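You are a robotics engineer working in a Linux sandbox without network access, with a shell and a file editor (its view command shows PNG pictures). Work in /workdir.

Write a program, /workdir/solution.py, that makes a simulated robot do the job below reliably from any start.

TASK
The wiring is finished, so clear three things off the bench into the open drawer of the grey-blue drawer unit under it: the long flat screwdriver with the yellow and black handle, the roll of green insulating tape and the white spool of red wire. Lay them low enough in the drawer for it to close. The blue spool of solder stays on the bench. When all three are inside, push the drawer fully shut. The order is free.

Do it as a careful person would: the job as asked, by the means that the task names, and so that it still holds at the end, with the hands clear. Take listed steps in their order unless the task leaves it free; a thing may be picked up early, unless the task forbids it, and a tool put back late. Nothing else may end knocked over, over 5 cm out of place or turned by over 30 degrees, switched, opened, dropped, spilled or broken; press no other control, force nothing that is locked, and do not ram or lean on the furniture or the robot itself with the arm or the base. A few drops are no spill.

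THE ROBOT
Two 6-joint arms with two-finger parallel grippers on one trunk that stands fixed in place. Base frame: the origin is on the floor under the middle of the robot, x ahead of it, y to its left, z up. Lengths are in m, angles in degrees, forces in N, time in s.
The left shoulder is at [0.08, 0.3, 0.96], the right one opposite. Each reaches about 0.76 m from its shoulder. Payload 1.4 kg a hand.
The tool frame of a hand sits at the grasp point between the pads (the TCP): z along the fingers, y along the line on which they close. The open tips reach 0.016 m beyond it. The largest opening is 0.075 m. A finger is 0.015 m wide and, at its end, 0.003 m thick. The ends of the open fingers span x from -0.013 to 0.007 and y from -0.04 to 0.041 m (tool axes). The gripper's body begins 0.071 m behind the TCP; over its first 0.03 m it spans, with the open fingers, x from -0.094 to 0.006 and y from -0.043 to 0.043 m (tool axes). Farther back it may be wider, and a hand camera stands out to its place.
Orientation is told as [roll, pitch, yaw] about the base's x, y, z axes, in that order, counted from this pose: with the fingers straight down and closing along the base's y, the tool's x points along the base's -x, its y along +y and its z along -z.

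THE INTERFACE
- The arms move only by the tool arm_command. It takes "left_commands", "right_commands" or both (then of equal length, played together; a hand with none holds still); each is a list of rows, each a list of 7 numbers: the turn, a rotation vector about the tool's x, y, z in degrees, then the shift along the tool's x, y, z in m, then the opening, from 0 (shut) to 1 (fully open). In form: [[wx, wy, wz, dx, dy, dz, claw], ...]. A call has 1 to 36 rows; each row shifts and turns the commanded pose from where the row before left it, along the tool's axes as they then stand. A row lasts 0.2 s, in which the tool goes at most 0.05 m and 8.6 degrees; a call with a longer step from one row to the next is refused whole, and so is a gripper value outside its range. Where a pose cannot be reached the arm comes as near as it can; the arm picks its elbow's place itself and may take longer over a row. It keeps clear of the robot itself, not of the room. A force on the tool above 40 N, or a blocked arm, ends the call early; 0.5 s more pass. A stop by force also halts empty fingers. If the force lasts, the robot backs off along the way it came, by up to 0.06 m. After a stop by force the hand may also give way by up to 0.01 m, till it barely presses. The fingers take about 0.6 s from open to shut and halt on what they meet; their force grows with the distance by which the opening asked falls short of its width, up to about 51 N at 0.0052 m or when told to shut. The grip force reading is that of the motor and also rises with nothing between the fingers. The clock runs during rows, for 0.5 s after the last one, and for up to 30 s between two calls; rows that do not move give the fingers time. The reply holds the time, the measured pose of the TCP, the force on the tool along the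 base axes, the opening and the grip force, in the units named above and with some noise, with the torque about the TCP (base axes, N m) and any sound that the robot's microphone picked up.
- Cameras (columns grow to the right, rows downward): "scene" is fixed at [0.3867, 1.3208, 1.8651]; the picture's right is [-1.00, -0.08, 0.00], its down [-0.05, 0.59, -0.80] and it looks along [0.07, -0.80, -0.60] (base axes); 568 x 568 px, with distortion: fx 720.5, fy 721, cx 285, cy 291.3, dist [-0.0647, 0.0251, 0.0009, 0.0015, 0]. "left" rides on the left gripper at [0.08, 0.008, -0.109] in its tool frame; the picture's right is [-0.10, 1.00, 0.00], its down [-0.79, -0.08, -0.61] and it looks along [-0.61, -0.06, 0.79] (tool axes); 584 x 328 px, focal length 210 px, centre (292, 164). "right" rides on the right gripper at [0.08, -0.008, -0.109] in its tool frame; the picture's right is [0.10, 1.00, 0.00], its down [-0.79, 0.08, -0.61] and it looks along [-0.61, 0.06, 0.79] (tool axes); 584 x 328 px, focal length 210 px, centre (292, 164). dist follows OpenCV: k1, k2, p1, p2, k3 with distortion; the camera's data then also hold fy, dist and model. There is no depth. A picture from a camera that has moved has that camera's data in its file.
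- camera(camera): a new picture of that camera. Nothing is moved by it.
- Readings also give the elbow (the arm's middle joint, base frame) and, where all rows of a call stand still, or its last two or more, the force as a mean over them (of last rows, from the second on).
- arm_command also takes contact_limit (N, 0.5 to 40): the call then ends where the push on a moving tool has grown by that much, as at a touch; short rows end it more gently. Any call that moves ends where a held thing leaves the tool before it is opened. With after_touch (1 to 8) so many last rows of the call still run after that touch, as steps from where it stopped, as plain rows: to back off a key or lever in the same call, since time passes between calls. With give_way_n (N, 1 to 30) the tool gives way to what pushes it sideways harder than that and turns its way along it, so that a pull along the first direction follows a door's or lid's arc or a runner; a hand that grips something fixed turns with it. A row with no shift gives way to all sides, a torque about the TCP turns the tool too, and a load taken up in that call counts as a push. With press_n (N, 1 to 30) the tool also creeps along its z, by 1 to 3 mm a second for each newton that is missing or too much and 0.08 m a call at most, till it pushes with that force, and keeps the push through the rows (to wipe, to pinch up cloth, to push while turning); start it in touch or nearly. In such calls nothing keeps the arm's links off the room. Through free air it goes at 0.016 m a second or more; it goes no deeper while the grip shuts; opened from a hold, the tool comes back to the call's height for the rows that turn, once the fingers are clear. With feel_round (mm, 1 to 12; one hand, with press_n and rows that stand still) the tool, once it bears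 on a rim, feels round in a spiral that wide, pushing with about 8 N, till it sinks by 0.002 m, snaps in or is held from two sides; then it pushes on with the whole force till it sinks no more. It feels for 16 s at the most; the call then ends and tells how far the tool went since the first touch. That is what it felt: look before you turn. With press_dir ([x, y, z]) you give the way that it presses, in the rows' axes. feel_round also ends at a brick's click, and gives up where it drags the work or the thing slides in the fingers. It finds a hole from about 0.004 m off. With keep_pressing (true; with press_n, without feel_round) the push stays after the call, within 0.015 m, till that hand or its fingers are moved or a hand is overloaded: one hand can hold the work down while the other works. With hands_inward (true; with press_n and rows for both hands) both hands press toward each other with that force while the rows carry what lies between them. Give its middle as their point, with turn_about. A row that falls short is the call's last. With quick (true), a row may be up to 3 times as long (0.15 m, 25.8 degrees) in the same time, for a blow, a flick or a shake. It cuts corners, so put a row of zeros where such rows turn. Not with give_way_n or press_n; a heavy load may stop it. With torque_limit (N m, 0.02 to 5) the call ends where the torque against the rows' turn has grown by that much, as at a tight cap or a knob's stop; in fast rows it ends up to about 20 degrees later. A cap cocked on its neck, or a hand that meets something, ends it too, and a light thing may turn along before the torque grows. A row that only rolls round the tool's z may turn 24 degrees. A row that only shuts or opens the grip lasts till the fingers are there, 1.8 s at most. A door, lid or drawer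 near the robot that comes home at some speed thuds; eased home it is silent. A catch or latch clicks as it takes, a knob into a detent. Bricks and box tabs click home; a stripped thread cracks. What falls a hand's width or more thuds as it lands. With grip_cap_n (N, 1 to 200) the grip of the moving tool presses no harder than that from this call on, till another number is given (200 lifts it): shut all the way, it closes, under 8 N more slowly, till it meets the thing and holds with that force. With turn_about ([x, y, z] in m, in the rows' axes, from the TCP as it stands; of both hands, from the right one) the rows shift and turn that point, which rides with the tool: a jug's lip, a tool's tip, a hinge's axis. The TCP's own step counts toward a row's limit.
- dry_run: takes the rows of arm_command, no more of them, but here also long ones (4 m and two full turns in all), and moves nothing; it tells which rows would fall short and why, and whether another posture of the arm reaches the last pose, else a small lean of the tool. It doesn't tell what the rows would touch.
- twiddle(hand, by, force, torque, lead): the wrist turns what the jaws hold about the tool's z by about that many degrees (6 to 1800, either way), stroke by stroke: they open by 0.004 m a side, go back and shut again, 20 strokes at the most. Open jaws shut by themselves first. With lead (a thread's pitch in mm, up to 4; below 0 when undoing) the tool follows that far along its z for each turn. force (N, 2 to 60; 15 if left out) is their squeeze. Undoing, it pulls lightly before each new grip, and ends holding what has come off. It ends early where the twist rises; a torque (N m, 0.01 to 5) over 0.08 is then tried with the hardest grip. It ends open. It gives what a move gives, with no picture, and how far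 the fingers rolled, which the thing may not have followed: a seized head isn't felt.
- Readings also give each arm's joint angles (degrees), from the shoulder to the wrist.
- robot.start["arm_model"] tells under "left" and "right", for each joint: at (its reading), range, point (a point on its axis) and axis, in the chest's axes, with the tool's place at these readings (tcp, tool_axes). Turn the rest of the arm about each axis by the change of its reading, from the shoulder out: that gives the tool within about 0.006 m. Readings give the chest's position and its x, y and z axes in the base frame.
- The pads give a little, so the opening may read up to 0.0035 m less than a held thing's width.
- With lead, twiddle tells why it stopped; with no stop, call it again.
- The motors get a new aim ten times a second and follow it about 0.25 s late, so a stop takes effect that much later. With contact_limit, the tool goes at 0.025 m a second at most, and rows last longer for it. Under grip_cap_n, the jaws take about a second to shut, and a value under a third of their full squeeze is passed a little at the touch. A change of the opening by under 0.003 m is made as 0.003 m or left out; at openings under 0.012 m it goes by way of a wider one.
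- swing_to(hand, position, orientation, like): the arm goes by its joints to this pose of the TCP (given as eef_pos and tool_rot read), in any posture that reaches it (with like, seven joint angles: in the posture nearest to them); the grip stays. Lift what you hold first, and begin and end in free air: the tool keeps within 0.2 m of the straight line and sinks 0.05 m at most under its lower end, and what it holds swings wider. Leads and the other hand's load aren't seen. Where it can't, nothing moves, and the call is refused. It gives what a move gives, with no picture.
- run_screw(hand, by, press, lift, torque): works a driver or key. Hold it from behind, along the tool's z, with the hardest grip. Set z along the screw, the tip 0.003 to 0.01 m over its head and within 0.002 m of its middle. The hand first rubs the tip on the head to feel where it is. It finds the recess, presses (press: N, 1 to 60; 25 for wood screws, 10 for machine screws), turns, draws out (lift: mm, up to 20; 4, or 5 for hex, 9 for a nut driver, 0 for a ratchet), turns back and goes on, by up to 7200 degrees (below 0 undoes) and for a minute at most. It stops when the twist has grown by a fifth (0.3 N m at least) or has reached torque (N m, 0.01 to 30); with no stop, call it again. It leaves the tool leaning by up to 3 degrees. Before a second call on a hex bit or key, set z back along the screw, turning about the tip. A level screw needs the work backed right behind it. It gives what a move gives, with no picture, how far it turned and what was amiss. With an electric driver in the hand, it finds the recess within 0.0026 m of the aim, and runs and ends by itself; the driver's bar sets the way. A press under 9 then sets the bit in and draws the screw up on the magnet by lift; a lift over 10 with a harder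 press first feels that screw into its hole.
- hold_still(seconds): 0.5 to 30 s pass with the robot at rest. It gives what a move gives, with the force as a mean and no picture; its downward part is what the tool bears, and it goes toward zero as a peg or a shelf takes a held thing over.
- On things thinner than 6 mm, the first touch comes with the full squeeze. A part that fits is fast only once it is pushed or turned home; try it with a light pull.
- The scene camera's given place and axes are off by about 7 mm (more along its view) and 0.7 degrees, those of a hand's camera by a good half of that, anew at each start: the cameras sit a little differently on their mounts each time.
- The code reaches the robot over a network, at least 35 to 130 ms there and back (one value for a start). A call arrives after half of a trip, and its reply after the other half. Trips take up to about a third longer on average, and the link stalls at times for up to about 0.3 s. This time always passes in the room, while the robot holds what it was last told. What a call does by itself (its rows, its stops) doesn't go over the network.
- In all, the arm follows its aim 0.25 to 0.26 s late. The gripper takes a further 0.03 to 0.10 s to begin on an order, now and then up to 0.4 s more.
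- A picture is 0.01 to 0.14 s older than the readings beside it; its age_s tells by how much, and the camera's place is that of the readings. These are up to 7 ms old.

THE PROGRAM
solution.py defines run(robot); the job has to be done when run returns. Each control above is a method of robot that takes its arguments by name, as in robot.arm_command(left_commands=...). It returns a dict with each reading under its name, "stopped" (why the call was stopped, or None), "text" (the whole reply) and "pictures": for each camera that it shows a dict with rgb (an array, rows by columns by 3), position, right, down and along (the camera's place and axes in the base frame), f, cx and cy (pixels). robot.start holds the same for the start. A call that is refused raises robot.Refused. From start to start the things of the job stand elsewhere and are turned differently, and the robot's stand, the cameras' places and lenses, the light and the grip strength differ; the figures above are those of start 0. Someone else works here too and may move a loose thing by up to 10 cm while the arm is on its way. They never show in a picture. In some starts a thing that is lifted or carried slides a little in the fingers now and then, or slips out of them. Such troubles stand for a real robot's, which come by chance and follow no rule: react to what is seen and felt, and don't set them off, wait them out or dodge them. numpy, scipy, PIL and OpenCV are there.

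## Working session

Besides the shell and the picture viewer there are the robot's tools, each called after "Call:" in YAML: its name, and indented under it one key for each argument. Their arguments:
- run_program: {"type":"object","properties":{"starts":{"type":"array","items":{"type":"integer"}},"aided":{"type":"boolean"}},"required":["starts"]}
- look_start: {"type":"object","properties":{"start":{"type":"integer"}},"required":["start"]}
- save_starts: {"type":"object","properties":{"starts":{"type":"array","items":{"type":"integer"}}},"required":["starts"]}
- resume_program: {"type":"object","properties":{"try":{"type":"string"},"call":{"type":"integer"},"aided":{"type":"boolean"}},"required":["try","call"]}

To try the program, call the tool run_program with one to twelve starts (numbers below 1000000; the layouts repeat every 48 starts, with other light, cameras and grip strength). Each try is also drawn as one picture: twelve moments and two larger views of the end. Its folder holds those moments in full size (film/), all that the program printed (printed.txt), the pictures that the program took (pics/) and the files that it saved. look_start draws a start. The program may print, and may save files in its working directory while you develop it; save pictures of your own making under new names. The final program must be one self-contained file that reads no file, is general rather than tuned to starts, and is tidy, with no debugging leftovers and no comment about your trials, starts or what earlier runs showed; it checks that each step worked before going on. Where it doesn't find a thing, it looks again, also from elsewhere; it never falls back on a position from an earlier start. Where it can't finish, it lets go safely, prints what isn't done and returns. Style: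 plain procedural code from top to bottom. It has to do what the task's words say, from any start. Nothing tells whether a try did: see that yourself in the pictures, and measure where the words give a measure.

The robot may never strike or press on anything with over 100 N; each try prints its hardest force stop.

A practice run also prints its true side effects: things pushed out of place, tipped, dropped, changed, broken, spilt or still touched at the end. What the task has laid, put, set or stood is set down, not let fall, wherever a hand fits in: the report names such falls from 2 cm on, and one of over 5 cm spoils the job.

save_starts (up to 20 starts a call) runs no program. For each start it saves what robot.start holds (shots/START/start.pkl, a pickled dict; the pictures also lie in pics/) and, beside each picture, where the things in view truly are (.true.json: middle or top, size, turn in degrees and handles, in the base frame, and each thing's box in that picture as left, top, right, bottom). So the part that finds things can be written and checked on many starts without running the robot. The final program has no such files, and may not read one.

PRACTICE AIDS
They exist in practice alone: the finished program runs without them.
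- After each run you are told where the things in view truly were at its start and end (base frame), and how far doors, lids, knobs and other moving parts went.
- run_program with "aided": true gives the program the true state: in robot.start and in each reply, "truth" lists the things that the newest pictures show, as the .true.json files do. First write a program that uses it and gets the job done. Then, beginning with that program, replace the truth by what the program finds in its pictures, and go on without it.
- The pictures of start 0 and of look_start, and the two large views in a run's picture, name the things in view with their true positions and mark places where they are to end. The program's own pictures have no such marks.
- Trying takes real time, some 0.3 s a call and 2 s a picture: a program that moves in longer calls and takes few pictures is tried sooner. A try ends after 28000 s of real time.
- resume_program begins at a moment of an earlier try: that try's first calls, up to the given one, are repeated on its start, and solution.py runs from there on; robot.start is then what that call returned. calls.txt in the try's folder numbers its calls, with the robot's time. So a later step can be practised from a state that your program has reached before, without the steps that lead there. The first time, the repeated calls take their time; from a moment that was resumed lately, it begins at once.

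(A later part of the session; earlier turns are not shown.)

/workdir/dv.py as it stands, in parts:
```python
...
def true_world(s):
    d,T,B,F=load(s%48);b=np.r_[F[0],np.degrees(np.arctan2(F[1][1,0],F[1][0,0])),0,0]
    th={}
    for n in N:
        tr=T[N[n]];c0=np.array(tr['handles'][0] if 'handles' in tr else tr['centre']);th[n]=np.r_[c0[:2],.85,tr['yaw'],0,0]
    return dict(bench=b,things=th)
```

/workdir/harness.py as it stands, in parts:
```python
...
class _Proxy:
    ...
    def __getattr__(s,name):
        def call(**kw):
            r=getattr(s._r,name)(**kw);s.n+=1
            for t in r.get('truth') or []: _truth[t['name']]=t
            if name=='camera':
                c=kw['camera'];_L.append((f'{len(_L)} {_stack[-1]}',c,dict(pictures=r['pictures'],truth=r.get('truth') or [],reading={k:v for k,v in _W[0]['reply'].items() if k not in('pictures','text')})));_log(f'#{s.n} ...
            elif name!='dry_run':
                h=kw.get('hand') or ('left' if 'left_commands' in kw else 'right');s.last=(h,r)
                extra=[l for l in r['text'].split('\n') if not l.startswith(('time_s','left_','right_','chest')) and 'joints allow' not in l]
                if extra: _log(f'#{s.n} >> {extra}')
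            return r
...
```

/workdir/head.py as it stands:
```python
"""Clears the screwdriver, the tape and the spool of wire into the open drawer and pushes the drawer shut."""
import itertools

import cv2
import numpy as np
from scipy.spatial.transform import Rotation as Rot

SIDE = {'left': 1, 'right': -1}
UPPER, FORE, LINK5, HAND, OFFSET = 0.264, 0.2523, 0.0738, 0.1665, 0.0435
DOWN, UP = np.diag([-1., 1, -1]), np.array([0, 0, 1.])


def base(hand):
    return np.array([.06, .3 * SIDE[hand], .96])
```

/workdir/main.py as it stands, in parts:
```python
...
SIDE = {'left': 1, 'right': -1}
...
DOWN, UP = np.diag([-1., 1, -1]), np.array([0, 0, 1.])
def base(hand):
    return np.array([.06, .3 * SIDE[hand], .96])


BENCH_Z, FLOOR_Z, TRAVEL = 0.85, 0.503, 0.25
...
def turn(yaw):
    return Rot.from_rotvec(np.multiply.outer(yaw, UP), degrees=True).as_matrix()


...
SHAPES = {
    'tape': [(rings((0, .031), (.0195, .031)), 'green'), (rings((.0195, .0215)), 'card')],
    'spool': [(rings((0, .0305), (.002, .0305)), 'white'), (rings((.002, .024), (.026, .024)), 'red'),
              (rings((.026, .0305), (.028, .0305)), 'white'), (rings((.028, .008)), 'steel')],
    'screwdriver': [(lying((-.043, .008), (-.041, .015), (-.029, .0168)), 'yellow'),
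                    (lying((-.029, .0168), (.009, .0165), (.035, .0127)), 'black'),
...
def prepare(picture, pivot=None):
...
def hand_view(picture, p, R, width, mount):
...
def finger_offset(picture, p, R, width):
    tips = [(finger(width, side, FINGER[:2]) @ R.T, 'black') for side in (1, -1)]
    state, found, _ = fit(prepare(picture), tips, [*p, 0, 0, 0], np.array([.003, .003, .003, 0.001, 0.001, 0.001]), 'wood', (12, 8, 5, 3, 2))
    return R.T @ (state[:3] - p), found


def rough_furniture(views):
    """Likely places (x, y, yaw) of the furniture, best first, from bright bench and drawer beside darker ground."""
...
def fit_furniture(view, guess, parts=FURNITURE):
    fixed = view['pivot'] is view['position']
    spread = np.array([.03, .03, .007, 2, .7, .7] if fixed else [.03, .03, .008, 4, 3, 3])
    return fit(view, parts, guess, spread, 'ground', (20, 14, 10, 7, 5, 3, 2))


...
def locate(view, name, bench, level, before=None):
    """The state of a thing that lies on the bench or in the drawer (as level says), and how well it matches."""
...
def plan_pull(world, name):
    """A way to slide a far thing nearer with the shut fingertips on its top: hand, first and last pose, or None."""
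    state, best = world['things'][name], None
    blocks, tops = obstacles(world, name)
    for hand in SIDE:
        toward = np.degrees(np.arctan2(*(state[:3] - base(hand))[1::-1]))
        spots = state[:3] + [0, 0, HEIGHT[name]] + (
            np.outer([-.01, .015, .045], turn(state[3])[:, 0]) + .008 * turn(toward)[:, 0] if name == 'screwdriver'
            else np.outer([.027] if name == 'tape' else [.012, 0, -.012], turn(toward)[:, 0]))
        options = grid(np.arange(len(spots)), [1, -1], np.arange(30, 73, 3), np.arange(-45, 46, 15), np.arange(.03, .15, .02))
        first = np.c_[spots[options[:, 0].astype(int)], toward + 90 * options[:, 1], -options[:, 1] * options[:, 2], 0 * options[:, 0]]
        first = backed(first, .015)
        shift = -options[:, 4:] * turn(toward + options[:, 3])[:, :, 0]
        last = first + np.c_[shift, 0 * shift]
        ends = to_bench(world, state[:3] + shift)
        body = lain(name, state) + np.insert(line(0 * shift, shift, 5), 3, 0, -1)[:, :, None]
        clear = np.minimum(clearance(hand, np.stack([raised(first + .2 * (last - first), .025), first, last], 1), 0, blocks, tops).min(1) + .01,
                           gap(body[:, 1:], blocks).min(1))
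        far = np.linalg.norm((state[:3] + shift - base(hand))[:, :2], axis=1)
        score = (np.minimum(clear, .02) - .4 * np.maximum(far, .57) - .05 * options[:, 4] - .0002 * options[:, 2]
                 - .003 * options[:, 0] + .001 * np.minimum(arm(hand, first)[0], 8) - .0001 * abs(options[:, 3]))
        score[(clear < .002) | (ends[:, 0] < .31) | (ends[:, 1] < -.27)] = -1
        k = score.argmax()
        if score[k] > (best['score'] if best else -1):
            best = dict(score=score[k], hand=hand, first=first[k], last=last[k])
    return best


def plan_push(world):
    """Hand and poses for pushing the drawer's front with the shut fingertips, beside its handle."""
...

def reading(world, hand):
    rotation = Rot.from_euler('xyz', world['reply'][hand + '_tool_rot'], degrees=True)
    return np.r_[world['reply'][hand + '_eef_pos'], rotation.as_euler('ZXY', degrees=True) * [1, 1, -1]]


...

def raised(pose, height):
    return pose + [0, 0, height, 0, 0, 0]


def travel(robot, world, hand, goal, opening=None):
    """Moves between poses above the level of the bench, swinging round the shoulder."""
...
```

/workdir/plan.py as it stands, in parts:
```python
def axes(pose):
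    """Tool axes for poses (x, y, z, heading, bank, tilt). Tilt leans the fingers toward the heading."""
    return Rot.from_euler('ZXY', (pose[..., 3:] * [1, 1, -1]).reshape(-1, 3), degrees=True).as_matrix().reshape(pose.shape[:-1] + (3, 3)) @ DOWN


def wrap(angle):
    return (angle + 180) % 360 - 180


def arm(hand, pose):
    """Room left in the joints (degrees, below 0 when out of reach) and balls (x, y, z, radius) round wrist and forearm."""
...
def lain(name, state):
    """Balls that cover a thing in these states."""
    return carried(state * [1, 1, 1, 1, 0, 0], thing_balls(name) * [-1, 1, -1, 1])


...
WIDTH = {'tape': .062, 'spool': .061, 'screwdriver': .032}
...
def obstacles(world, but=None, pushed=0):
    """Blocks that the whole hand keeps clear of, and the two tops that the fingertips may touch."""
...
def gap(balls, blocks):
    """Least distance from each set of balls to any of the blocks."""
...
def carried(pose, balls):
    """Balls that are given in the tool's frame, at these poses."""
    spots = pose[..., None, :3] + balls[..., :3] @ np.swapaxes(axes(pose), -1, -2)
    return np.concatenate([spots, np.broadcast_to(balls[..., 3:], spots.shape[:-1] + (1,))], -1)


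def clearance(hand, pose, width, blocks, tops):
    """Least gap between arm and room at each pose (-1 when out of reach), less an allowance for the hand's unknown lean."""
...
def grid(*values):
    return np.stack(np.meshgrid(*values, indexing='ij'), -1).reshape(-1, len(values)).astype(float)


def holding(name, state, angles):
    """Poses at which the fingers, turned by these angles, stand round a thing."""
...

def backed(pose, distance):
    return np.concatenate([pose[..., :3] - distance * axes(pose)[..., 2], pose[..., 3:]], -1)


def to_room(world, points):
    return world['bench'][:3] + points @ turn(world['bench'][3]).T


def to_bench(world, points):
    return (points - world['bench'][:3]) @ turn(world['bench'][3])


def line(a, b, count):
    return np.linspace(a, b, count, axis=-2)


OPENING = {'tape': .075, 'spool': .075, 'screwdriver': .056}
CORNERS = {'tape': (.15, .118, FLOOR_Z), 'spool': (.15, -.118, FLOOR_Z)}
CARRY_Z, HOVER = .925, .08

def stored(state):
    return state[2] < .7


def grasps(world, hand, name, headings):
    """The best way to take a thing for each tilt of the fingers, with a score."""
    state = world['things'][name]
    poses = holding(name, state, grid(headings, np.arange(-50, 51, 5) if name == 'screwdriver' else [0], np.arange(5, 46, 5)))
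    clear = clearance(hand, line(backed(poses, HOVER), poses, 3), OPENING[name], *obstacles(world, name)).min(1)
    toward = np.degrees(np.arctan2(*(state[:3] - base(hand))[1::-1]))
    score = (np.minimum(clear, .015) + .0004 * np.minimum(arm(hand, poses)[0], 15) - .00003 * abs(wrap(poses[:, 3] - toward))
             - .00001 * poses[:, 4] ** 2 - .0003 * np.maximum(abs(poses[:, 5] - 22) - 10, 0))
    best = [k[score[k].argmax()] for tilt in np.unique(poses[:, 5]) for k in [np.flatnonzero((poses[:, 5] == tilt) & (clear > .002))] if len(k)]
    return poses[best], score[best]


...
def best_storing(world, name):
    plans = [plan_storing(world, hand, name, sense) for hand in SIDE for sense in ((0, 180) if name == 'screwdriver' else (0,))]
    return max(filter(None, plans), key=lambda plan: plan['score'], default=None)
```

View /workdir/runs/010_start0/film.png

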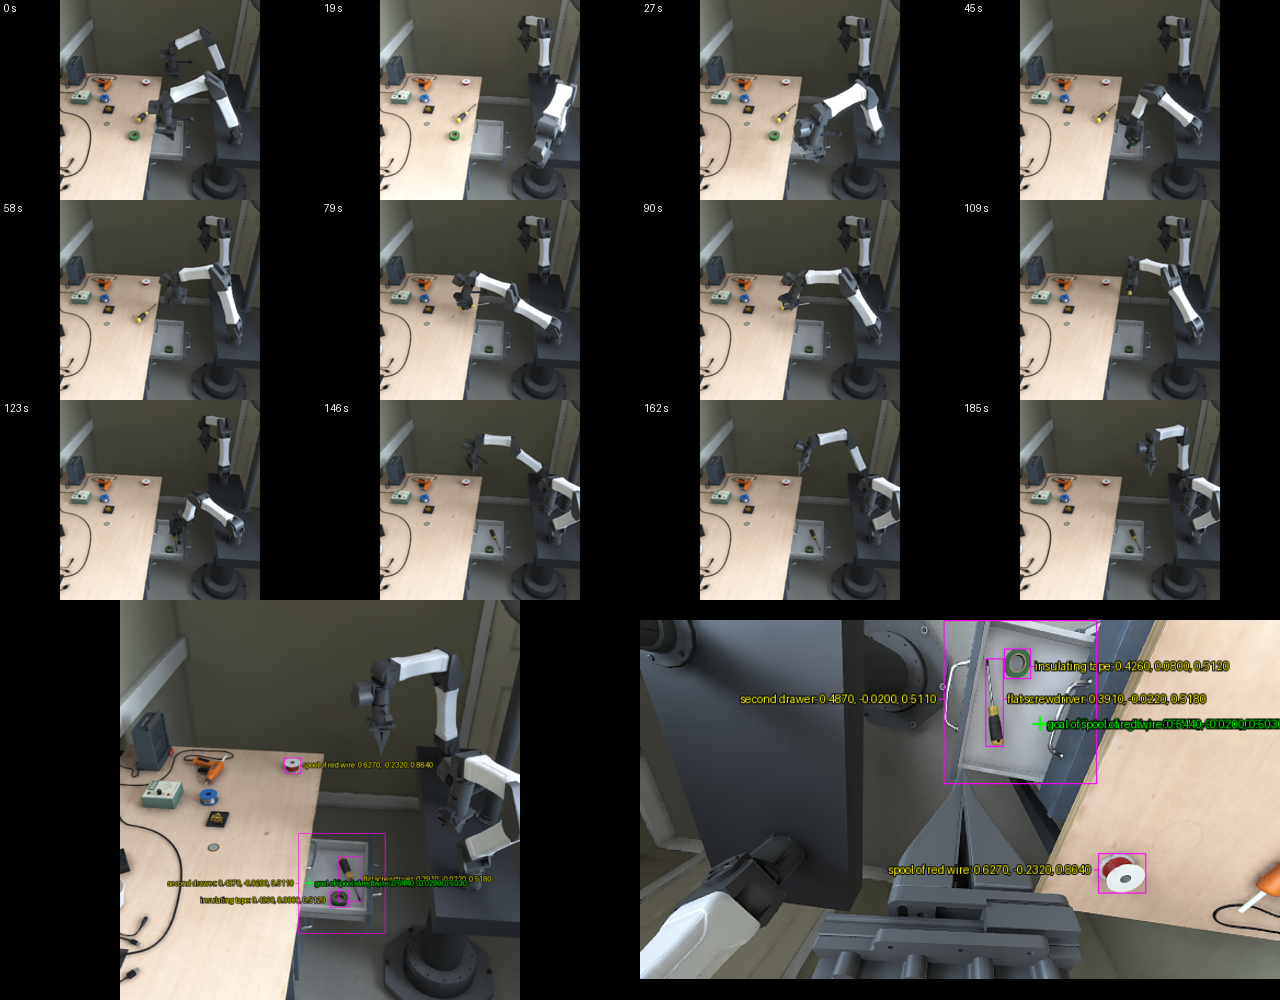

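```bash
cd /workdir && cp act.py act_old.py && python - <<'EOF'
s=open('act_old.py').read()
plan_part=s[:s.index('def reading(')]
open('plan2.py','w').write(plan_part.rstrip()+'\n')
EOF
cat >> plan2.py <<'EOF'


def route(world, hand, goal, load=None):
    """A curved way from the hand's aim to a pose, within reach and clear of the room. A load stays over bench and drawer."""
    start, share = world['aim'][hand], np.linspace(0, 1, 17)[:, None]
    bows = grid(np.arange(-.3, .31, .06), np.arange(-.3, .31, .06), [0, .06, .14], [-.5, 0, .5])
    middles = (start + goal) / 2 + np.c_[bows[:, :3], bows[:, 3:] * (goal - start)[3:]]
    paths = (1 - share) ** 2 * start + 2 * share * (1 - share) * middles[:, None] + share ** 2 * goal
    room = arm(hand, paths)[0]
    cost = (np.linalg.norm(np.diff(paths[..., :3], axis=1), axis=2).sum(1) + .02 * abs(bows[:, 3]) + .1 * bows[:, 2]
            + (np.maximum(14 - room, 0) ** 2).mean(1) / 100)
    if load is not None:
        x, y, _ = np.moveaxis(to_bench(world, paths[..., :3]), -1, 0)
        cost += np.mean(~((x > .28) & (y > -.29) | (x > .085) & (abs(y) < .135)), 1)
    k = np.argsort(cost)[:200]
    blocks, tops = obstacles(world, world['held'])
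    clear = np.where(room[k] > 0, clearance(hand, paths[k], .075, blocks + tops, []), .02)
    if load is not None:
        clear = np.minimum(clear, gap(carried(paths[k], load), blocks + tops))
    return paths[k[np.argmin(cost[k] + (np.maximum(.035 - clear, 0) ** 2).mean(1) * 4000)], 1:]
EOF
cat > act.py <<'EOF'


def reading(world, hand):
    rotation = Rot.from_euler('xyz', world['reply'][hand + '_tool_rot'], degrees=True)
    return np.r_[world['reply'][hand + '_eef_pos'], rotation.as_euler('ZXY', degrees=True) * [1, 1, -1]]


def move(robot, world, hand, path, opening=None, step=.03, **options):
    """Moves the hand's aim to a pose or through several. False if it was stopped or fell short."""
    if opening is not None:
        world['claw'][hand] = opening / .075
    path = np.vstack([world['aim'][hand], path])
    legs = np.diff(path, axis=0)
    effort = np.r_[0, np.maximum(np.linalg.norm(legs[:, :3], axis=1) / step, abs(legs[:, 3:]).sum(1) / 7 + 1e-6).cumsum()]
    marks = np.linspace(0, effort[-1], int(effort[-1]) + 2)
    poses = np.stack([np.interp(marks, effort, column) for column in path.T], 1)
    R = axes(poses)
    rows = np.c_[Rot.from_matrix(R[:-1].transpose(0, 2, 1) @ R[1:]).as_rotvec(degrees=True),
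                 np.einsum('nij,ni->nj', R[:-1], np.diff(poses[:, :3], axis=0)), np.full(len(R) - 1, world['claw'][hand])]
    for k in range(0, len(rows), 36):
        world['reply'] = robot.arm_command(**{hand + '_commands': rows[k:k + 36].tolist()}, **options)
        if world['reply']['stopped'] or 'out of reach' in world['reply']['text']:
            world['aim'][hand] = reading(world, hand)
            return False
    world['aim'][hand] = path[-1]
    return True


def lag(world, hand):
    """How far the hand rests short of its aim."""
    return (world['aim'][hand] - reading(world, hand)) * [1, 1, 1, 0, 0, 0]


def reach(robot, world, hand, goal, step=.015, tolerance=.004):
    """Moves until the reading itself is at the goal."""
    for _ in range(3):
        if not move(robot, world, hand, goal + np.clip(lag(world, hand), -.02, .02), step=step):
            return False
        if np.linalg.norm((goal - reading(world, hand))[:3]) < tolerance:
            break
    return True


def set_fingers(robot, world, hand, opening, **options):
    world['claw'][hand] = opening / .075
    world['reply'] = robot.arm_command(**{hand + '_commands': [[0, 0, 0, 0, 0, 0, opening / .075]] * 3}, **options)


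def travel(robot, world, hand, goal, opening):
    """Takes an empty hand through free air, after the other one has made room."""
    if world['busy'] not in (None, hand):
        park(robot, world)
    world['busy'] = hand
    for _ in range(2):
        if np.any(abs(world['aim'][hand] - reading(world, hand)) > [.035, .035, .035, 5, 5, 5]):
            world['aim'][hand] = reading(world, hand)
        if move(robot, world, hand, route(world, hand, goal), opening):
            return True
    return False


def resting(hand):
    return np.r_[base(hand) + [.12, .26 * SIDE[hand], .03], 65 * SIDE[hand], 0, 0]


def park(robot, world):
    if world['busy']:
        travel(robot, world, world['busy'], resting(world['busy']), 0)
        world['busy'] = None


def look(robot, world, hand):
    """A picture from a hand, with the camera's place corrected by where the fingertips show in it."""
    picture = robot.camera(camera=hand)['pictures'][hand]
    pose, width = reading(world, hand), world['reply'][hand + '_width']
    mount, found = finger_offset(picture, pose[:3], axes(pose), width)
    found *= 1 if width > .05 else .9
    if found > world['mount'][hand][1]:
        world['mount'][hand] = mount, found
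    return hand_view(picture, pose[:3], axes(pose), width, world['mount'][hand][0])


def overview(robot):
    return prepare(robot.camera(camera='scene')['pictures']['scene'])


def sight(world, views, name, level=BENCH_Z):
    """Notes where a thing lies, averaged over the views that agree. Gives its state as seen, or None."""
    fits = [locate(view, name, world['bench'], level, world['things'].get(name)) for view in views]
    best, found = max(fits, key=lambda f: f[1])
    if found < (.55 if level == BENCH_Z else .45):
        return None
    best[:3] = np.mean([state[:3] for state, other in fits if other > .8 * found and np.linalg.norm((state - best)[:2]) < .07], 0)
    world['things'][name] = np.r_[best[:2], level, best[3], 0, 0]
    return best


def survey(robot, world):
    """Finds the furniture and the things. False if the furniture isn't found."""
    for ahead, aside, height in ((.30, .17, .97), (.26, .08, 1.0), (.34, .26, 1.02)):
        near, wide = [], []
        for hand, side in SIDE.items():
            move(robot, world, hand, [raised(world['aim'][hand], .08), [.42, .22 * side, 1.10, -12 * side, 0, 25]], 0)
            wide.append(look(robot, world, hand))
            move(robot, world, hand, [ahead, aside * side, height, -25 * side, 0, 0])
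            near.append(look(robot, world, hand))
            move(robot, world, hand, [[.325, .39 * side, .98, 20 * side, 0, 0], resting(hand)])
        scene = overview(robot)
        guesses = rough_furniture([scene] + near)
        fits = [max((fit_furniture(view, guess) for guess in guesses), key=lambda f: f[1] * f[2]) for view in near]
        weights = np.array([(found * count) ** 2 * (found > .5) for _, found, count in fits])
        if weights.any():
            break
    else:
        return False
    middle = np.average([state[:3] + .15 * turn(state[3])[:, 0] for state, _, _ in fits], 0, weights) * [1, 1, 0]
    yaw = np.average([state[3] for state, _, _ in fits], 0, weights)
    state, found, _ = fit_furniture(scene, np.r_[middle - .15 * turn(yaw)[:, 0], yaw, 0, 0])
    if found > .35 and abs(state[3] - yaw) < 8:
        yaw = state[3]
    world['bench'] = np.r_[middle - .15 * turn(yaw)[:, 0], yaw, 0, 0]
    for name in SHAPES:
        sight(world, [scene] + near + wide, name)
    return True


def lookouts(world):
    """Hands and poses that overlook the bench and the drawer, with the level that each shows."""
    for level, spots in ((BENCH_Z, [(.40, .08), (.40, .36), (.40, -.2)]), (FLOOR_Z, [(.17, 0)])):
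        for spot in spots:
            options = grid(np.arange(-120, 121, 15), [0, 15, 30], [.10, .16, .22], [.98, 1.04] if level == BENCH_Z else [.70, .76])
            poses = np.c_[to_room(world, np.array([*spot, 0])) - options[:, 2:3] * turn(options[:, 0])[:, :, 0] + options[:, 3:] * UP,
                          options[:, 0], 0 * options[:, 0], options[:, 1]]
            slant = np.degrees(np.arctan2(options[:, 2], options[:, 3] - level))
            for hand in SIDE:
                clear = clearance(hand, line(poses + np.outer(np.maximum(CARRY_Z - poses[:, 2], 0), UPWARD), poses, 5), 0, *obstacles(world)).min(1)
                k = np.argmax(np.minimum(clear, .025) - .0002 * abs(slant - options[:, 1] - 25))
                if clear[k] > .01:
                    yield hand, poses[k], level


def search(robot, world, name):
    """Looks for a thing with the scene camera and then with the hands, on the bench and in the drawer."""
    park(robot, world)
    if sight(world, [overview(robot)], name) is not None:
        return
    for hand, pose, level in lookouts(world):
        above = raised(pose, max(CARRY_Z - pose[2], 0))
        travel(robot, world, hand, above, 0)
        move(robot, world, hand, pose)
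        state = sight(world, [look(robot, world, hand)], name, level)
        move(robot, world, hand, above)
        if state is not None:
            return


def shifted(name, a, b):
    """How far a thing has moved, a turn of the screwdriver counted in."""
    return np.linalg.norm((a - b)[:2]) + (.0015 * abs(wrap(a[3] - b[3])) if name == 'screwdriver' else 0)


def recheck(robot, world, hand, name):
    """Looks at a thing from near by. Gives its state as seen; if it is gone, it is forgotten."""
    state = sight(world, [look(robot, world, hand)], name)
    if state is None:
        del world['things'][name]
    return state


def pull_nearer(robot, world, name, plan):
    """Slides a thing toward the robot with the shut fingertips on its top, unless it has moved."""
    hand, planned, shift = plan['hand'], world['things'][name], plan['last'] - plan['first']
    back = np.r_[base(hand)[:2] - planned[:2], 0, 0, 0, 0] / np.linalg.norm(base(hand)[:2] - planned[:2])
    travel(robot, world, hand, raised(plan['first'] + .07 * back, .07), 0)
    state = recheck(robot, world, hand, name)
    if state is None or shifted(name, state, planned) > .015:
        return
    reach(robot, world, hand, raised(plan['first'] + (state - planned) * [1, 1, .5, 0, 0, 0] + .015 * back, .03))
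    state = recheck(robot, world, hand, name)
    if state is not None and shifted(name, state, planned) < .03:
        reach(robot, world, hand, raised(plan['first'] + (state - planned) * [1, 1, 1, 0, 0, 0], .008), .008)
        look(robot, world, hand)
        if move(robot, world, hand, raised(world['aim'][hand], -.028), step=.006):
            look(robot, world, hand)
            move(robot, world, hand, world['aim'][hand] + shift, step=.008)
            look(robot, world, hand)
            world['things'][name] = world['things'][name] + shift
        move(robot, world, hand, raised(world['aim'][hand], .06), step=.012)
    move(robot, world, hand, raised(world['aim'][hand] + .05 * back, .04))
    if name in world['things']:
        recheck(robot, world, hand, name)


def holds(world, hand, name):
    return WIDTH[name] - .012 < world['reply'][hand + '_width'] < WIDTH[name] + .009


def take(robot, world, name, plan):
    """Closes in on a thing by sight and grips it. False if it has moved or the grip missed."""
    hand, planned = plan['hand'], world['things'][name]
    if not travel(robot, world, hand, raised(backed(plan['grasp'], HOVER), .02), OPENING[name]):
        return False
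    state = recheck(robot, world, hand, name)
    if state is None or shifted(name, state, planned) > .02:
        return False
    for distance in (.035, 0, 0):
        goal = holding(name, state, plan['grasp'][3:] + [wrap(state[3] - planned[3]) * (name == 'screwdriver'), 0, 0])
        if np.all(abs((goal - reading(world, hand))[:3] @ axes(goal)) < [.005, .004, .005]):
            break
        reach(robot, world, hand, backed(goal, distance), .01, .004 if distance else 1)
        seen = sight(world, [look(robot, world, hand)], name)
        if seen is None and distance or seen is not None and shifted(name, seen, state) > .025:
            move(robot, world, hand, raised(backed(world['aim'][hand], HOVER - distance), .02))
            return False
        state = state if seen is None else seen
    set_fingers(robot, world, hand, 0, grip_cap_n=GRIP[name])
    if holds(world, hand, name):
        return True
    set_fingers(robot, world, hand, OPENING[name])
    move(robot, world, hand, raised(backed(world['aim'][hand], HOVER), .02))
    recheck(robot, world, hand, name)
    return False


def store(robot, world, name, plan):
    """Carries the held thing into the drawer and sets it down. If the way is barred, it goes back on the bench."""
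    hand, way, grasp = plan['hand'], plan['way'], reading(world, plan['hand'])
    load = lain(name, world['things'].pop(name))
    load[:, :3] = (load[:, :3] - grasp[:3]) @ axes(grasp)
    lifted = raised(backed(grasp, .015), .055)
    passed = []
    for pose, step in ((lifted, .012), (way[0], .02), (way[1], .025), (way[2], .015)):
        carrying = move(robot, world, hand, route(world, hand, pose, load) if len(passed) == 1 else pose, step=step) and holds(world, hand, name)
        if not carrying:
            break
        passed.append(pose)
        look(robot, world, hand)
    if not carrying:
        for pose in passed[:0:-1]:
            move(robot, world, hand, pose, step=.02)
        if holds(world, hand, name):
            move(robot, world, hand, route(world, hand, lifted, load), step=.02)
            reach(robot, world, hand, raised(grasp, -.003), .008, 1)
        set_fingers(robot, world, hand, OPENING[name])
        move(robot, world, hand, raised(backed(world['aim'][hand], .04), .06), step=.015)
        sight(world, [look(robot, world, hand)], name)
        return
    reach(robot, world, hand, way[2])
    reach(robot, world, hand, raised(way[3], -.007), .006, 1)
    look(robot, world, hand)
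    set_fingers(robot, world, hand, OPENING[name])
    move(robot, world, hand, raised(world['aim'][hand], .06), step=.012)
    move(robot, world, hand, way[1], step=.015)
    world['things'][name] = plan['state']
    if sight(world, [look(robot, world, hand)], name, FLOOR_Z) is None:
        del world['things'][name]
    move(robot, world, hand, way[0])


def shut_drawer(robot, world):
    """Pushes the drawer's front until it goes no farther. True if it is then where a shut drawer is."""
    plan = plan_push(world)
    hand = plan['hand']
    travel(robot, world, hand, plan['above'], 0)
    move(robot, world, hand, plan['start'])
    reach(robot, world, hand, plan['start'])
    look(robot, world, hand)
    sag = lag(world, hand) * [0, 0, 1, 0, 0, 0]
    ahead = np.r_[turn(world['bench'][3])[:, 0], 0, 0, 0]
    move(robot, world, hand, plan['first'] + sag, step=.008)
    for k in range(1, 6):
        move(robot, world, hand, plan['first'] + sag + (plan['last'] - plan['first']) * k / 5, step=.012)
    for k in range(1, 6):
        move(robot, world, hand, plan['last'] + sag + .01 * k * ahead, step=.005)
    look(robot, world, hand)
    move(robot, world, hand, plan['start'])
    look(robot, world, hand)
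    move(robot, world, hand, plan['above'])
    return True


def clear_one(robot, world, names):
    """Stores the thing that is easiest to store, or else brings one within reach. False if neither can be done."""
    plans = {name: plan for name in names for plan in [best_storing(world, name)] if plan}
    name = max(plans, key=lambda name: plans[name]['score'], default=None)
    if name is None or plans[name]['score'] < GOOD_PLAN:
        for other in names:
            pull = world['pulls'][other] < 5 and plan_pull(world, other)
            if pull:
                world['pulls'][other] += 1
                pull_nearer(robot, world, other, pull)
                return True
    if name and take(robot, world, name, plans[name]):
        store(robot, world, name, plans[name])
    return name is not None


def run(robot):
    world = dict(reply=robot.start, things={}, busy=None, pulls=dict.fromkeys(SHAPES, 0), claw=dict.fromkeys(SIDE, 1),
                 mount=dict.fromkeys(SIDE, (np.zeros(3), .4)))
    world['aim'] = {hand: reading(world, hand) for hand in SIDE}
    if not survey(robot, world):
        print('Not done: the drawer was not found, so nothing was moved.')
        return
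    for _ in range(24):
        for name in SHAPES:
            if name not in world['things']:
                search(robot, world, name)
        waiting = [name for name, state in world['things'].items() if not stored(state)]
        if not waiting or not clear_one(robot, world, waiting):
            break
    missing = [name for name in SHAPES if name not in world['things'] or not stored(world['things'][name])]
    if missing:
        print('Not done: the drawer stays open, as it lacks the ' + ' and the '.join(missing) + '.')
    elif not shut_drawer(robot, world):
        print('Not done: all three things are in the drawer, but it did not shut fully.')
    park(robot, world)
EOF
python - <<'EOF'
s=open('/workdir/plan2.py').read()
s=s.replace("blocks, tops = obstacles(world, world['held'])","blocks, tops = obstacles(world)")
s=s.replace("clearance(hand, paths[k], .075, blocks + tops, [])","clearance(hand, paths[k], .075, blocks + tops, tops)")
s=s.replace("np.arange(-45, 46, 15), np.arange(.03, .15, .02))","np.arange(-75, 76, 15), np.arange(.03, .15, .02))")
s=s.replace("score[(clear < .002) | (ends[:, 0] < .31) | (ends[:, 1] < -.27)] = -1","score[(clear < .002) | (ends[:, 0] < .30) | (ends[:, 1] < -.27) | (far > max(distance - .015, 0)) | (distance < .575)] = -1")
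s=s.replace("        toward = np.degrees(np.arctan2(*(state[:3] - base(hand))[1::-1]))\n        spots","        toward, distance = np.degrees(np.arctan2(*(state[:3] - base(hand))[1::-1])), np.linalg.norm((state[:3] - base(hand))[:2])\n        spots")
open('/workdir/plan2.py','w').write(s)
s=open('/workdir/plan.py').read()
s=s.replace("CARRY_Z, HOVER = .925, .08","GRIP = {'tape': 25, 'spool': 25, 'screwdriver': 35}\nCARRY_Z, HOVER, GOOD_PLAN = .925, .08, .021\nUPWARD = np.array([0, 0, 1, 0, 0, 0])")
s=s.replace("def backed(","def raised(pose, height):\n    return pose + [0, 0, height, 0, 0, 0]\n\n\ndef backed(")
open('/workdir/plan.py','w').write(s)
s=open('/workdir/harness.py').read()
s=s.replace("and 'joints allow' not in l]","and 'joints allow' not in l and 'stops so far' not in l]")
open('/workdir/harness.py','w').write(s)
EOF
echo 'cat head.py vis.py plan.py plan2.py act.py > main.py; cat main.py harness.py > solution.py' > mk.sh; sh mk.sh
cat > p4.py <<'EOF'
# whole-job planning over layouts with the true places (pulls taken as pure shifts)
from dv import *
import sys
for s in range(int(sys.argv[1]),48,2):
    w=true_world(s);w['aim']={h:resting(h) for h in SIDE};o=[];pulls=dict.fromkeys(SHAPES,0);t0=time.time()
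    def go(h,g,load=None):
        p=route(w,h,g,load);r=arm(h,p)[0].min();b,t=obstacles(w);c=clearance(h,p,.075,b+t,t).min();w['aim'][h]=g
        if load is not None: c=min(c,gap(carried(p,load),b+t).min())
        if r<3 or c<.008: o.append(f'!route r{r:.0f} c{c*1000:.0f}')
    for _ in range(10):
        names=[n for n,x in w['things'].items() if not stored(x)]
        if not names: break
        plans={n:p for n in names for p in [best_storing(w,n)] if p}
        n=max(plans,key=lambda n:plans[n]['score'],default=None);done=False
        if n is None or plans[n]['score']<GOOD_PLAN:
            for m in names:
                p=pulls[m]<3 and plan_pull(w,m)
                if p:
                    pulls[m]+=1;d=p['last']-p['first'];r0=np.linalg.norm((w['things'][m][:3]-base(p['hand']))[:2]);w['things'][m]=w['things'][m]+d
                    o.append(f"PULL {m[:2]} {p['hand'][0]} r{r0*100:.0f} b{abs(p['first'][4]):.0f} d{np.linalg.norm(d)*100:.0f}");done=True;break
        if done: continue
        if n is None: o.append('STUCK '+str(names));break
        p=plans[n];h=p['hand'];g=p['grasp']
        o.append(f"{n[:2]} {h[0]} s{p['score']*1000:.0f} c{p['clear']*1000:.0f}"+(f" b{g[4]:.0f}" if n[1]=='c' else ''))
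        go(h,raised(backed(g,HOVER),.02))
        load=lain(n,w['things'].pop(n));load[:,:3]=(load[:,:3]-g[:3])@axes(g);w['aim'][h]=raised(backed(g,.015),.055)
        go(h,p['way'][0],load);w['things'][n]=p['state']
    print(f'{s:2d}',' | '.join(o),f'{time.time()-t0:.0f}s',flush=True)
EOF
(OMP_NUM_THREADS=1 python p4.py 0 > o0.txt 2>&1 &  OMP_NUM_THREADS=1 python p4.py 1 > o1.txt 2>&1; wait); sort -n o0.txt o1.txt
```

```text
 0 ta l s38 c23 | sp r s36 c18 | sc l s34 c19 b-20 8s
 1 ta l s41 c22 | sc l s37 c20 b10 | PULL sp l r72 b69 d13 | sp l s29 c13 5s
 2 ta l s42 c24 | sp r s38 c18 | PULL sc r r64 b39 d9 | sc r s36 c20 b-15 8s
 3 ta l s42 c24 | sc r s35 c21 b15 | !route r-2 c-1000 | PULL sp r r69 b57 d13 | sp r s35 c18 9s
 4 sp r s35 c18 | PULL ta l r68 b54 d11 | ta l s36 c18 | PULL sc r r63 b36 d13 | sc r s26 c14 b5 5s
 5 ta l s39 c24 | sc r s28 c18 b25 | PULL sp r r68 b51 d11 | sp r s31 c23 4s
 6 sc l s41 c24 b5 | ta l s37 c17 | sp l s29 c13 5s
 7 sp r s39 c18 | ta l s34 c18 | sc r s32 c20 b25 7s
 8 sp r s37 c19 | sc l s25 c15 b15 | PULL ta l r71 b66 d13 | ta l s31 c23 5s
 9 sp r s40 c22 | !route r1 c72 | ta l s36 c24 | PULL sc r r68 b51 d11 | sc r s36 c19 b-15 8s
10 sp r s36 c18 | ta l s23 c24 | PULL sc r r71 b60 d13 | sc r s28 c17 b-25 5s
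11 ta l s37 c20 | sp r s36 c18 | sc l s32 c14 b-5 7s
12 ta l s42 c24 | sp r s39 c21 | sc l s24 c13 b15 10s
13 sp r s36 c19 | sc l s27 c15 b15 | PULL ta l r67 b54 d11 | ta l s33 c23 7s
14 ta l s42 c24 | sp r s39 c18 | sc r s28 c20 b30 13s
15 sp r s39 c22 | sc r s39 c20 b-5 | PULL ta l r70 b63 d11 | ta l s29 c13 6s
16 sp r s40 c22 | !route r1 c72 | PULL ta l r67 b54 d11 | ta l s41 c24 | PULL sc r r66 b45 d9 | sc r s34 c19 b20 14s
17 sc l s41 c23 b5 | !route r3 c67 | ta l s24 c18 | PULL sp r r66 b48 d11 | sp r s34 c23 5s
18 ta l s39 c24 | sp r s36 c18 | PULL sc r r71 b60 d13 | sc r s29 c18 b-25 6s
19 ta l s33 c18 | sc r s27 c15 b20 | PULL sp r r64 b42 d7 | sp r s31 c23 8s
20 ta l s42 c24 | sc l s31 c17 b20 | PULL sp r r71 b60 d13 | sp r s34 c18 6s
21 ta l s40 c21 | sp r s30 c18 | sc l s26 c14 b20 10s
22 ta l s41 c24 | PULL sp r r67 b48 d11 | sp r s36 c19 | PULL sc r r69 b57 d13 | sc r s35 c19 b5 7s
23 ta l s36 c24 | sp r s32 c18 | sc l s22 c15 b30 8s
24 sp r s36 c18 | sc r s23 c11 b20 | PULL ta l r68 b54 d11 | ta l s25 c14 4s
25 PULL ta l r67 b51 d11 | ta l s39 c23 | PULL sp r r65 b45 d9 | sp r s37 c19 | PULL sc l r66 b45 d9 | sc l s29 c19 b-25 15s
26 ta l s42 c24 | sp r s34 c18 | sc l s28 c16 b-10 6s
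27 sc l s34 c23 b25 | PULL ta l r65 b48 d9 | ta l s36 c18 | PULL sp r r66 b45 d9 | sp r s32 c23 4s
28 sp r s34 c18 | ta l s23 c24 | PULL sc r r68 b54 d11 | sc r s36 c19 b-15 8s
29 sc l s36 c22 b20 | sp r s22 c18 | PULL ta l r65 b45 d9 | ta l s34 c14 4s
30 PULL ta l r69 b60 d11 | ta l s35 c18 | PULL sp r r76 b69 d13 | sp r s29 c18 | PULL sc r r70 b60 d13 | sc r s33 c14 b-5 3s
31 ta l s42 c24 | sp r s36 c19 | PULL sc l r68 b48 d11 | sc l s31 c17 b20 10s
32 PULL ta l r68 b57 d9 | ta l s34 c21 | PULL sp r r69 b54 d11 | sp r s36 c18 | PULL sc r r68 b51 d13 | sc r s26 c18 b30 15s
33 ta l s42 c24 | sc r s29 c20 b-30 | PULL sp r r65 b45 d9 | sp r s36 c18 7s
34 sc l s41 c23 b-5 | sp r s36 c23 | ta l s30 c18 6s
35 ta l s24 c24 | sp r s21 c18 | PULL sc r r72 b72 d13 | sc r s32 c14 b10 4s
36 ta l s41 c23 | sp r s36 c18 | sc l s26 c13 b20 11s
37 ta l s41 c23 | sc r s29 c13 b-5 | PULL sp r r69 b57 d13 | sp r s28 c8 6s
38 ta l s43 c24 | sc r s39 c22 b10 | sp r s35 c14 8s
39 ta l s41 c23 | PULL sp r r68 b51 d11 | sp r s36 c18 | PULL sc l r65 b45 d9 | sc l s32 c19 b20 12s
40 ta l s42 c24 | sc l s24 c19 b-35 | PULL sp r r64 b42 d7 | sp r s36 c18 9s
41 sp r s36 c18 | ta l s33 c18 | PULL sc r r77 b66 d13 | sc r s21 c10 b0 4s
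42 ta l s40 c21 | sp l s40 c22 | sc l s37 c19 b0 | !route r-7 c-1000 8s
43 sp r s39 c18 | PULL ta l r67 b54 d11 | ta l s40 c24 | PULL sc l r73 b72 d13 | sc l s33 c15 b-10 5s
44 sp r s29 c18 | sc r s23 c11 b15 | PULL ta l r68 b54 d11 | ta l s25 c10 4s
45 ta l s41 c23 | sc l s29 c15 b-20 | PULL sp r r64 b42 d9 | sp r s37 c18 7s
46 sc r s38 c23 b15 | sp r s34 c18 | ta l s28 c23 6s
47 ta l s38 c18 | PULL sp r r67 b51 d11 | sp r s36 c23 | PULL sc l r68 b51 d11 | sc l s32 c21 b25 12s
```

Call:
run_program:
  starts: [0,25]
  aided: true

```text
start 0: the program ran to its end; ended at 289 s after 148 calls; force stops 1, the hardest at 40 N; side effects: none; picture: runs/011_start0/film.png
truly, at the start (base frame, m): flat screwdriver middle [0.577, 0.1, 0.865], turned -115.0 degrees; second drawer inside top [0.548, -0.02, 0.503], turned -90.0 degrees; insulating tape middle [0.621, 0.314, 0.859], turned 124.0 degrees; spool of red wire middle [0.627, -0.232, 0.864], turned -46.0 degrees; second drawer middle [0.491, -0.02, 0.511], slid to 0.25 (shut 0.0, open 0.395); new brass piezo disc middle [0.805, 0.22, 0.85], turned -90.0 degrees
truly, at the end (base frame, m): flat screwdriver middle [0.488, 0.027, 0.518], turned 73.0 degrees; second drawer inside top [0.551, -0.02, 0.503], turned -90.0 degrees; insulating tape middle [0.431, 0.081, 0.512], turned 30.0 degrees; spool of red wire middle [0.431, -0.126, 0.517], turned 17.0 degrees; second drawer middle [0.494, -0.02, 0.511], slid to 0.2472 (shut 0.0, open 0.395)
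truly, parts that move: second drawer slides from 0 (shut) to 395 (open) mm: 250 at the start, 247.1 to 250.1 on the way, 247.2 at the end; top drawer slides from 0 (shut) to 395 (open) mm: 0 at the start, 0 to 0 on the way, 0 at the end; third drawer slides from 0 (shut) to 395 (open) mm: 0 at the start, 0 to 0 on the way, 0 at the end; bottom drawer slides from 0 (shut) to 395 (open) mm: 0 at the start, 0 to 0 on the way, 0 at the end; glue gun trigger turns from 0 (shut) to 24 (open) degrees: -0 at the start, -0 to -0 on the way, -0 at the end; amplifier gain knob turns from 0 (shut) to 270 (open) degrees: 0 at the start, 0 to 0 on the way, 0 at the end
Not done: the drawer stays open, as it lacks the spool.

start 25: the program ran to its end; ended at 507 s after 258 calls; force stops 0; side effects: none; picture: runs/011_start25/film.png
truly, at the start (base frame, m): flat screwdriver middle [0.674, 0.048, 0.865], turned -103.0 degrees; second drawer inside top [0.548, -0.02, 0.503], turned -90.0 degrees; insulating tape middle [0.726, 0.343, 0.859], turned -43.0 degrees; spool of red wire middle [0.703, -0.217, 0.864], turned -153.0 degrees; second drawer middle [0.491, -0.02, 0.511], slid to 0.25 (shut 0.0, open 0.395); new brass piezo disc middle [0.805, 0.22, 0.85], turned -90.0 degrees
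truly, at the end (base frame, m): flat screwdriver middle [0.473, 0.035, 0.518], turned 65.0 degrees; second drawer inside top [0.548, -0.02, 0.503], turned -90.0 degrees; insulating tape middle [0.422, 0.09, 0.512], turned -141.0 degrees; spool of red wire middle [0.426, -0.128, 0.517], turned -78.0 degrees; second drawer middle [0.491, -0.02, 0.511], slid to 0.2501 (shut 0.0, open 0.395)
truly, parts that move: second drawer slides from 0 (shut) to 395 (open) mm: 250 at the start, 250 to 250.1 on the way, 250.1 at the end; top drawer slides from 0 (shut) to 395 (open) mm: 0 at the start, 0 to 0 on the way, 0 at the end; third drawer slides from 0 (shut) to 395 (open) mm: 0 at the start, 0 to 0 on the way, 0 at the end; bottom drawer slides from 0 (shut) to 395 (open) mm: 0 at the start, 0 to 0 on the way, 0 at the end; glue gun trigger turns from 0 (shut) to 24 (open) degrees: -0 at the start, -0 to -0 on the way, -0 at the end; amplifier gain knob turns from 0 (shut) to 270 (open) degrees: 0 at the start, 0 to 0 on the way, 0 at the end; fume fan switch turns from -12 (shut) to 12 (open) degrees: -12 at the start, -12 to -12 on the way, -12 at the end; amplifier power key slides from 0 (shut) to 1 (open) mm: -0 at the start, -0 to -0 on the way, -0 at the end
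Not done: the drawer stays open, as it lacks the spool.
```

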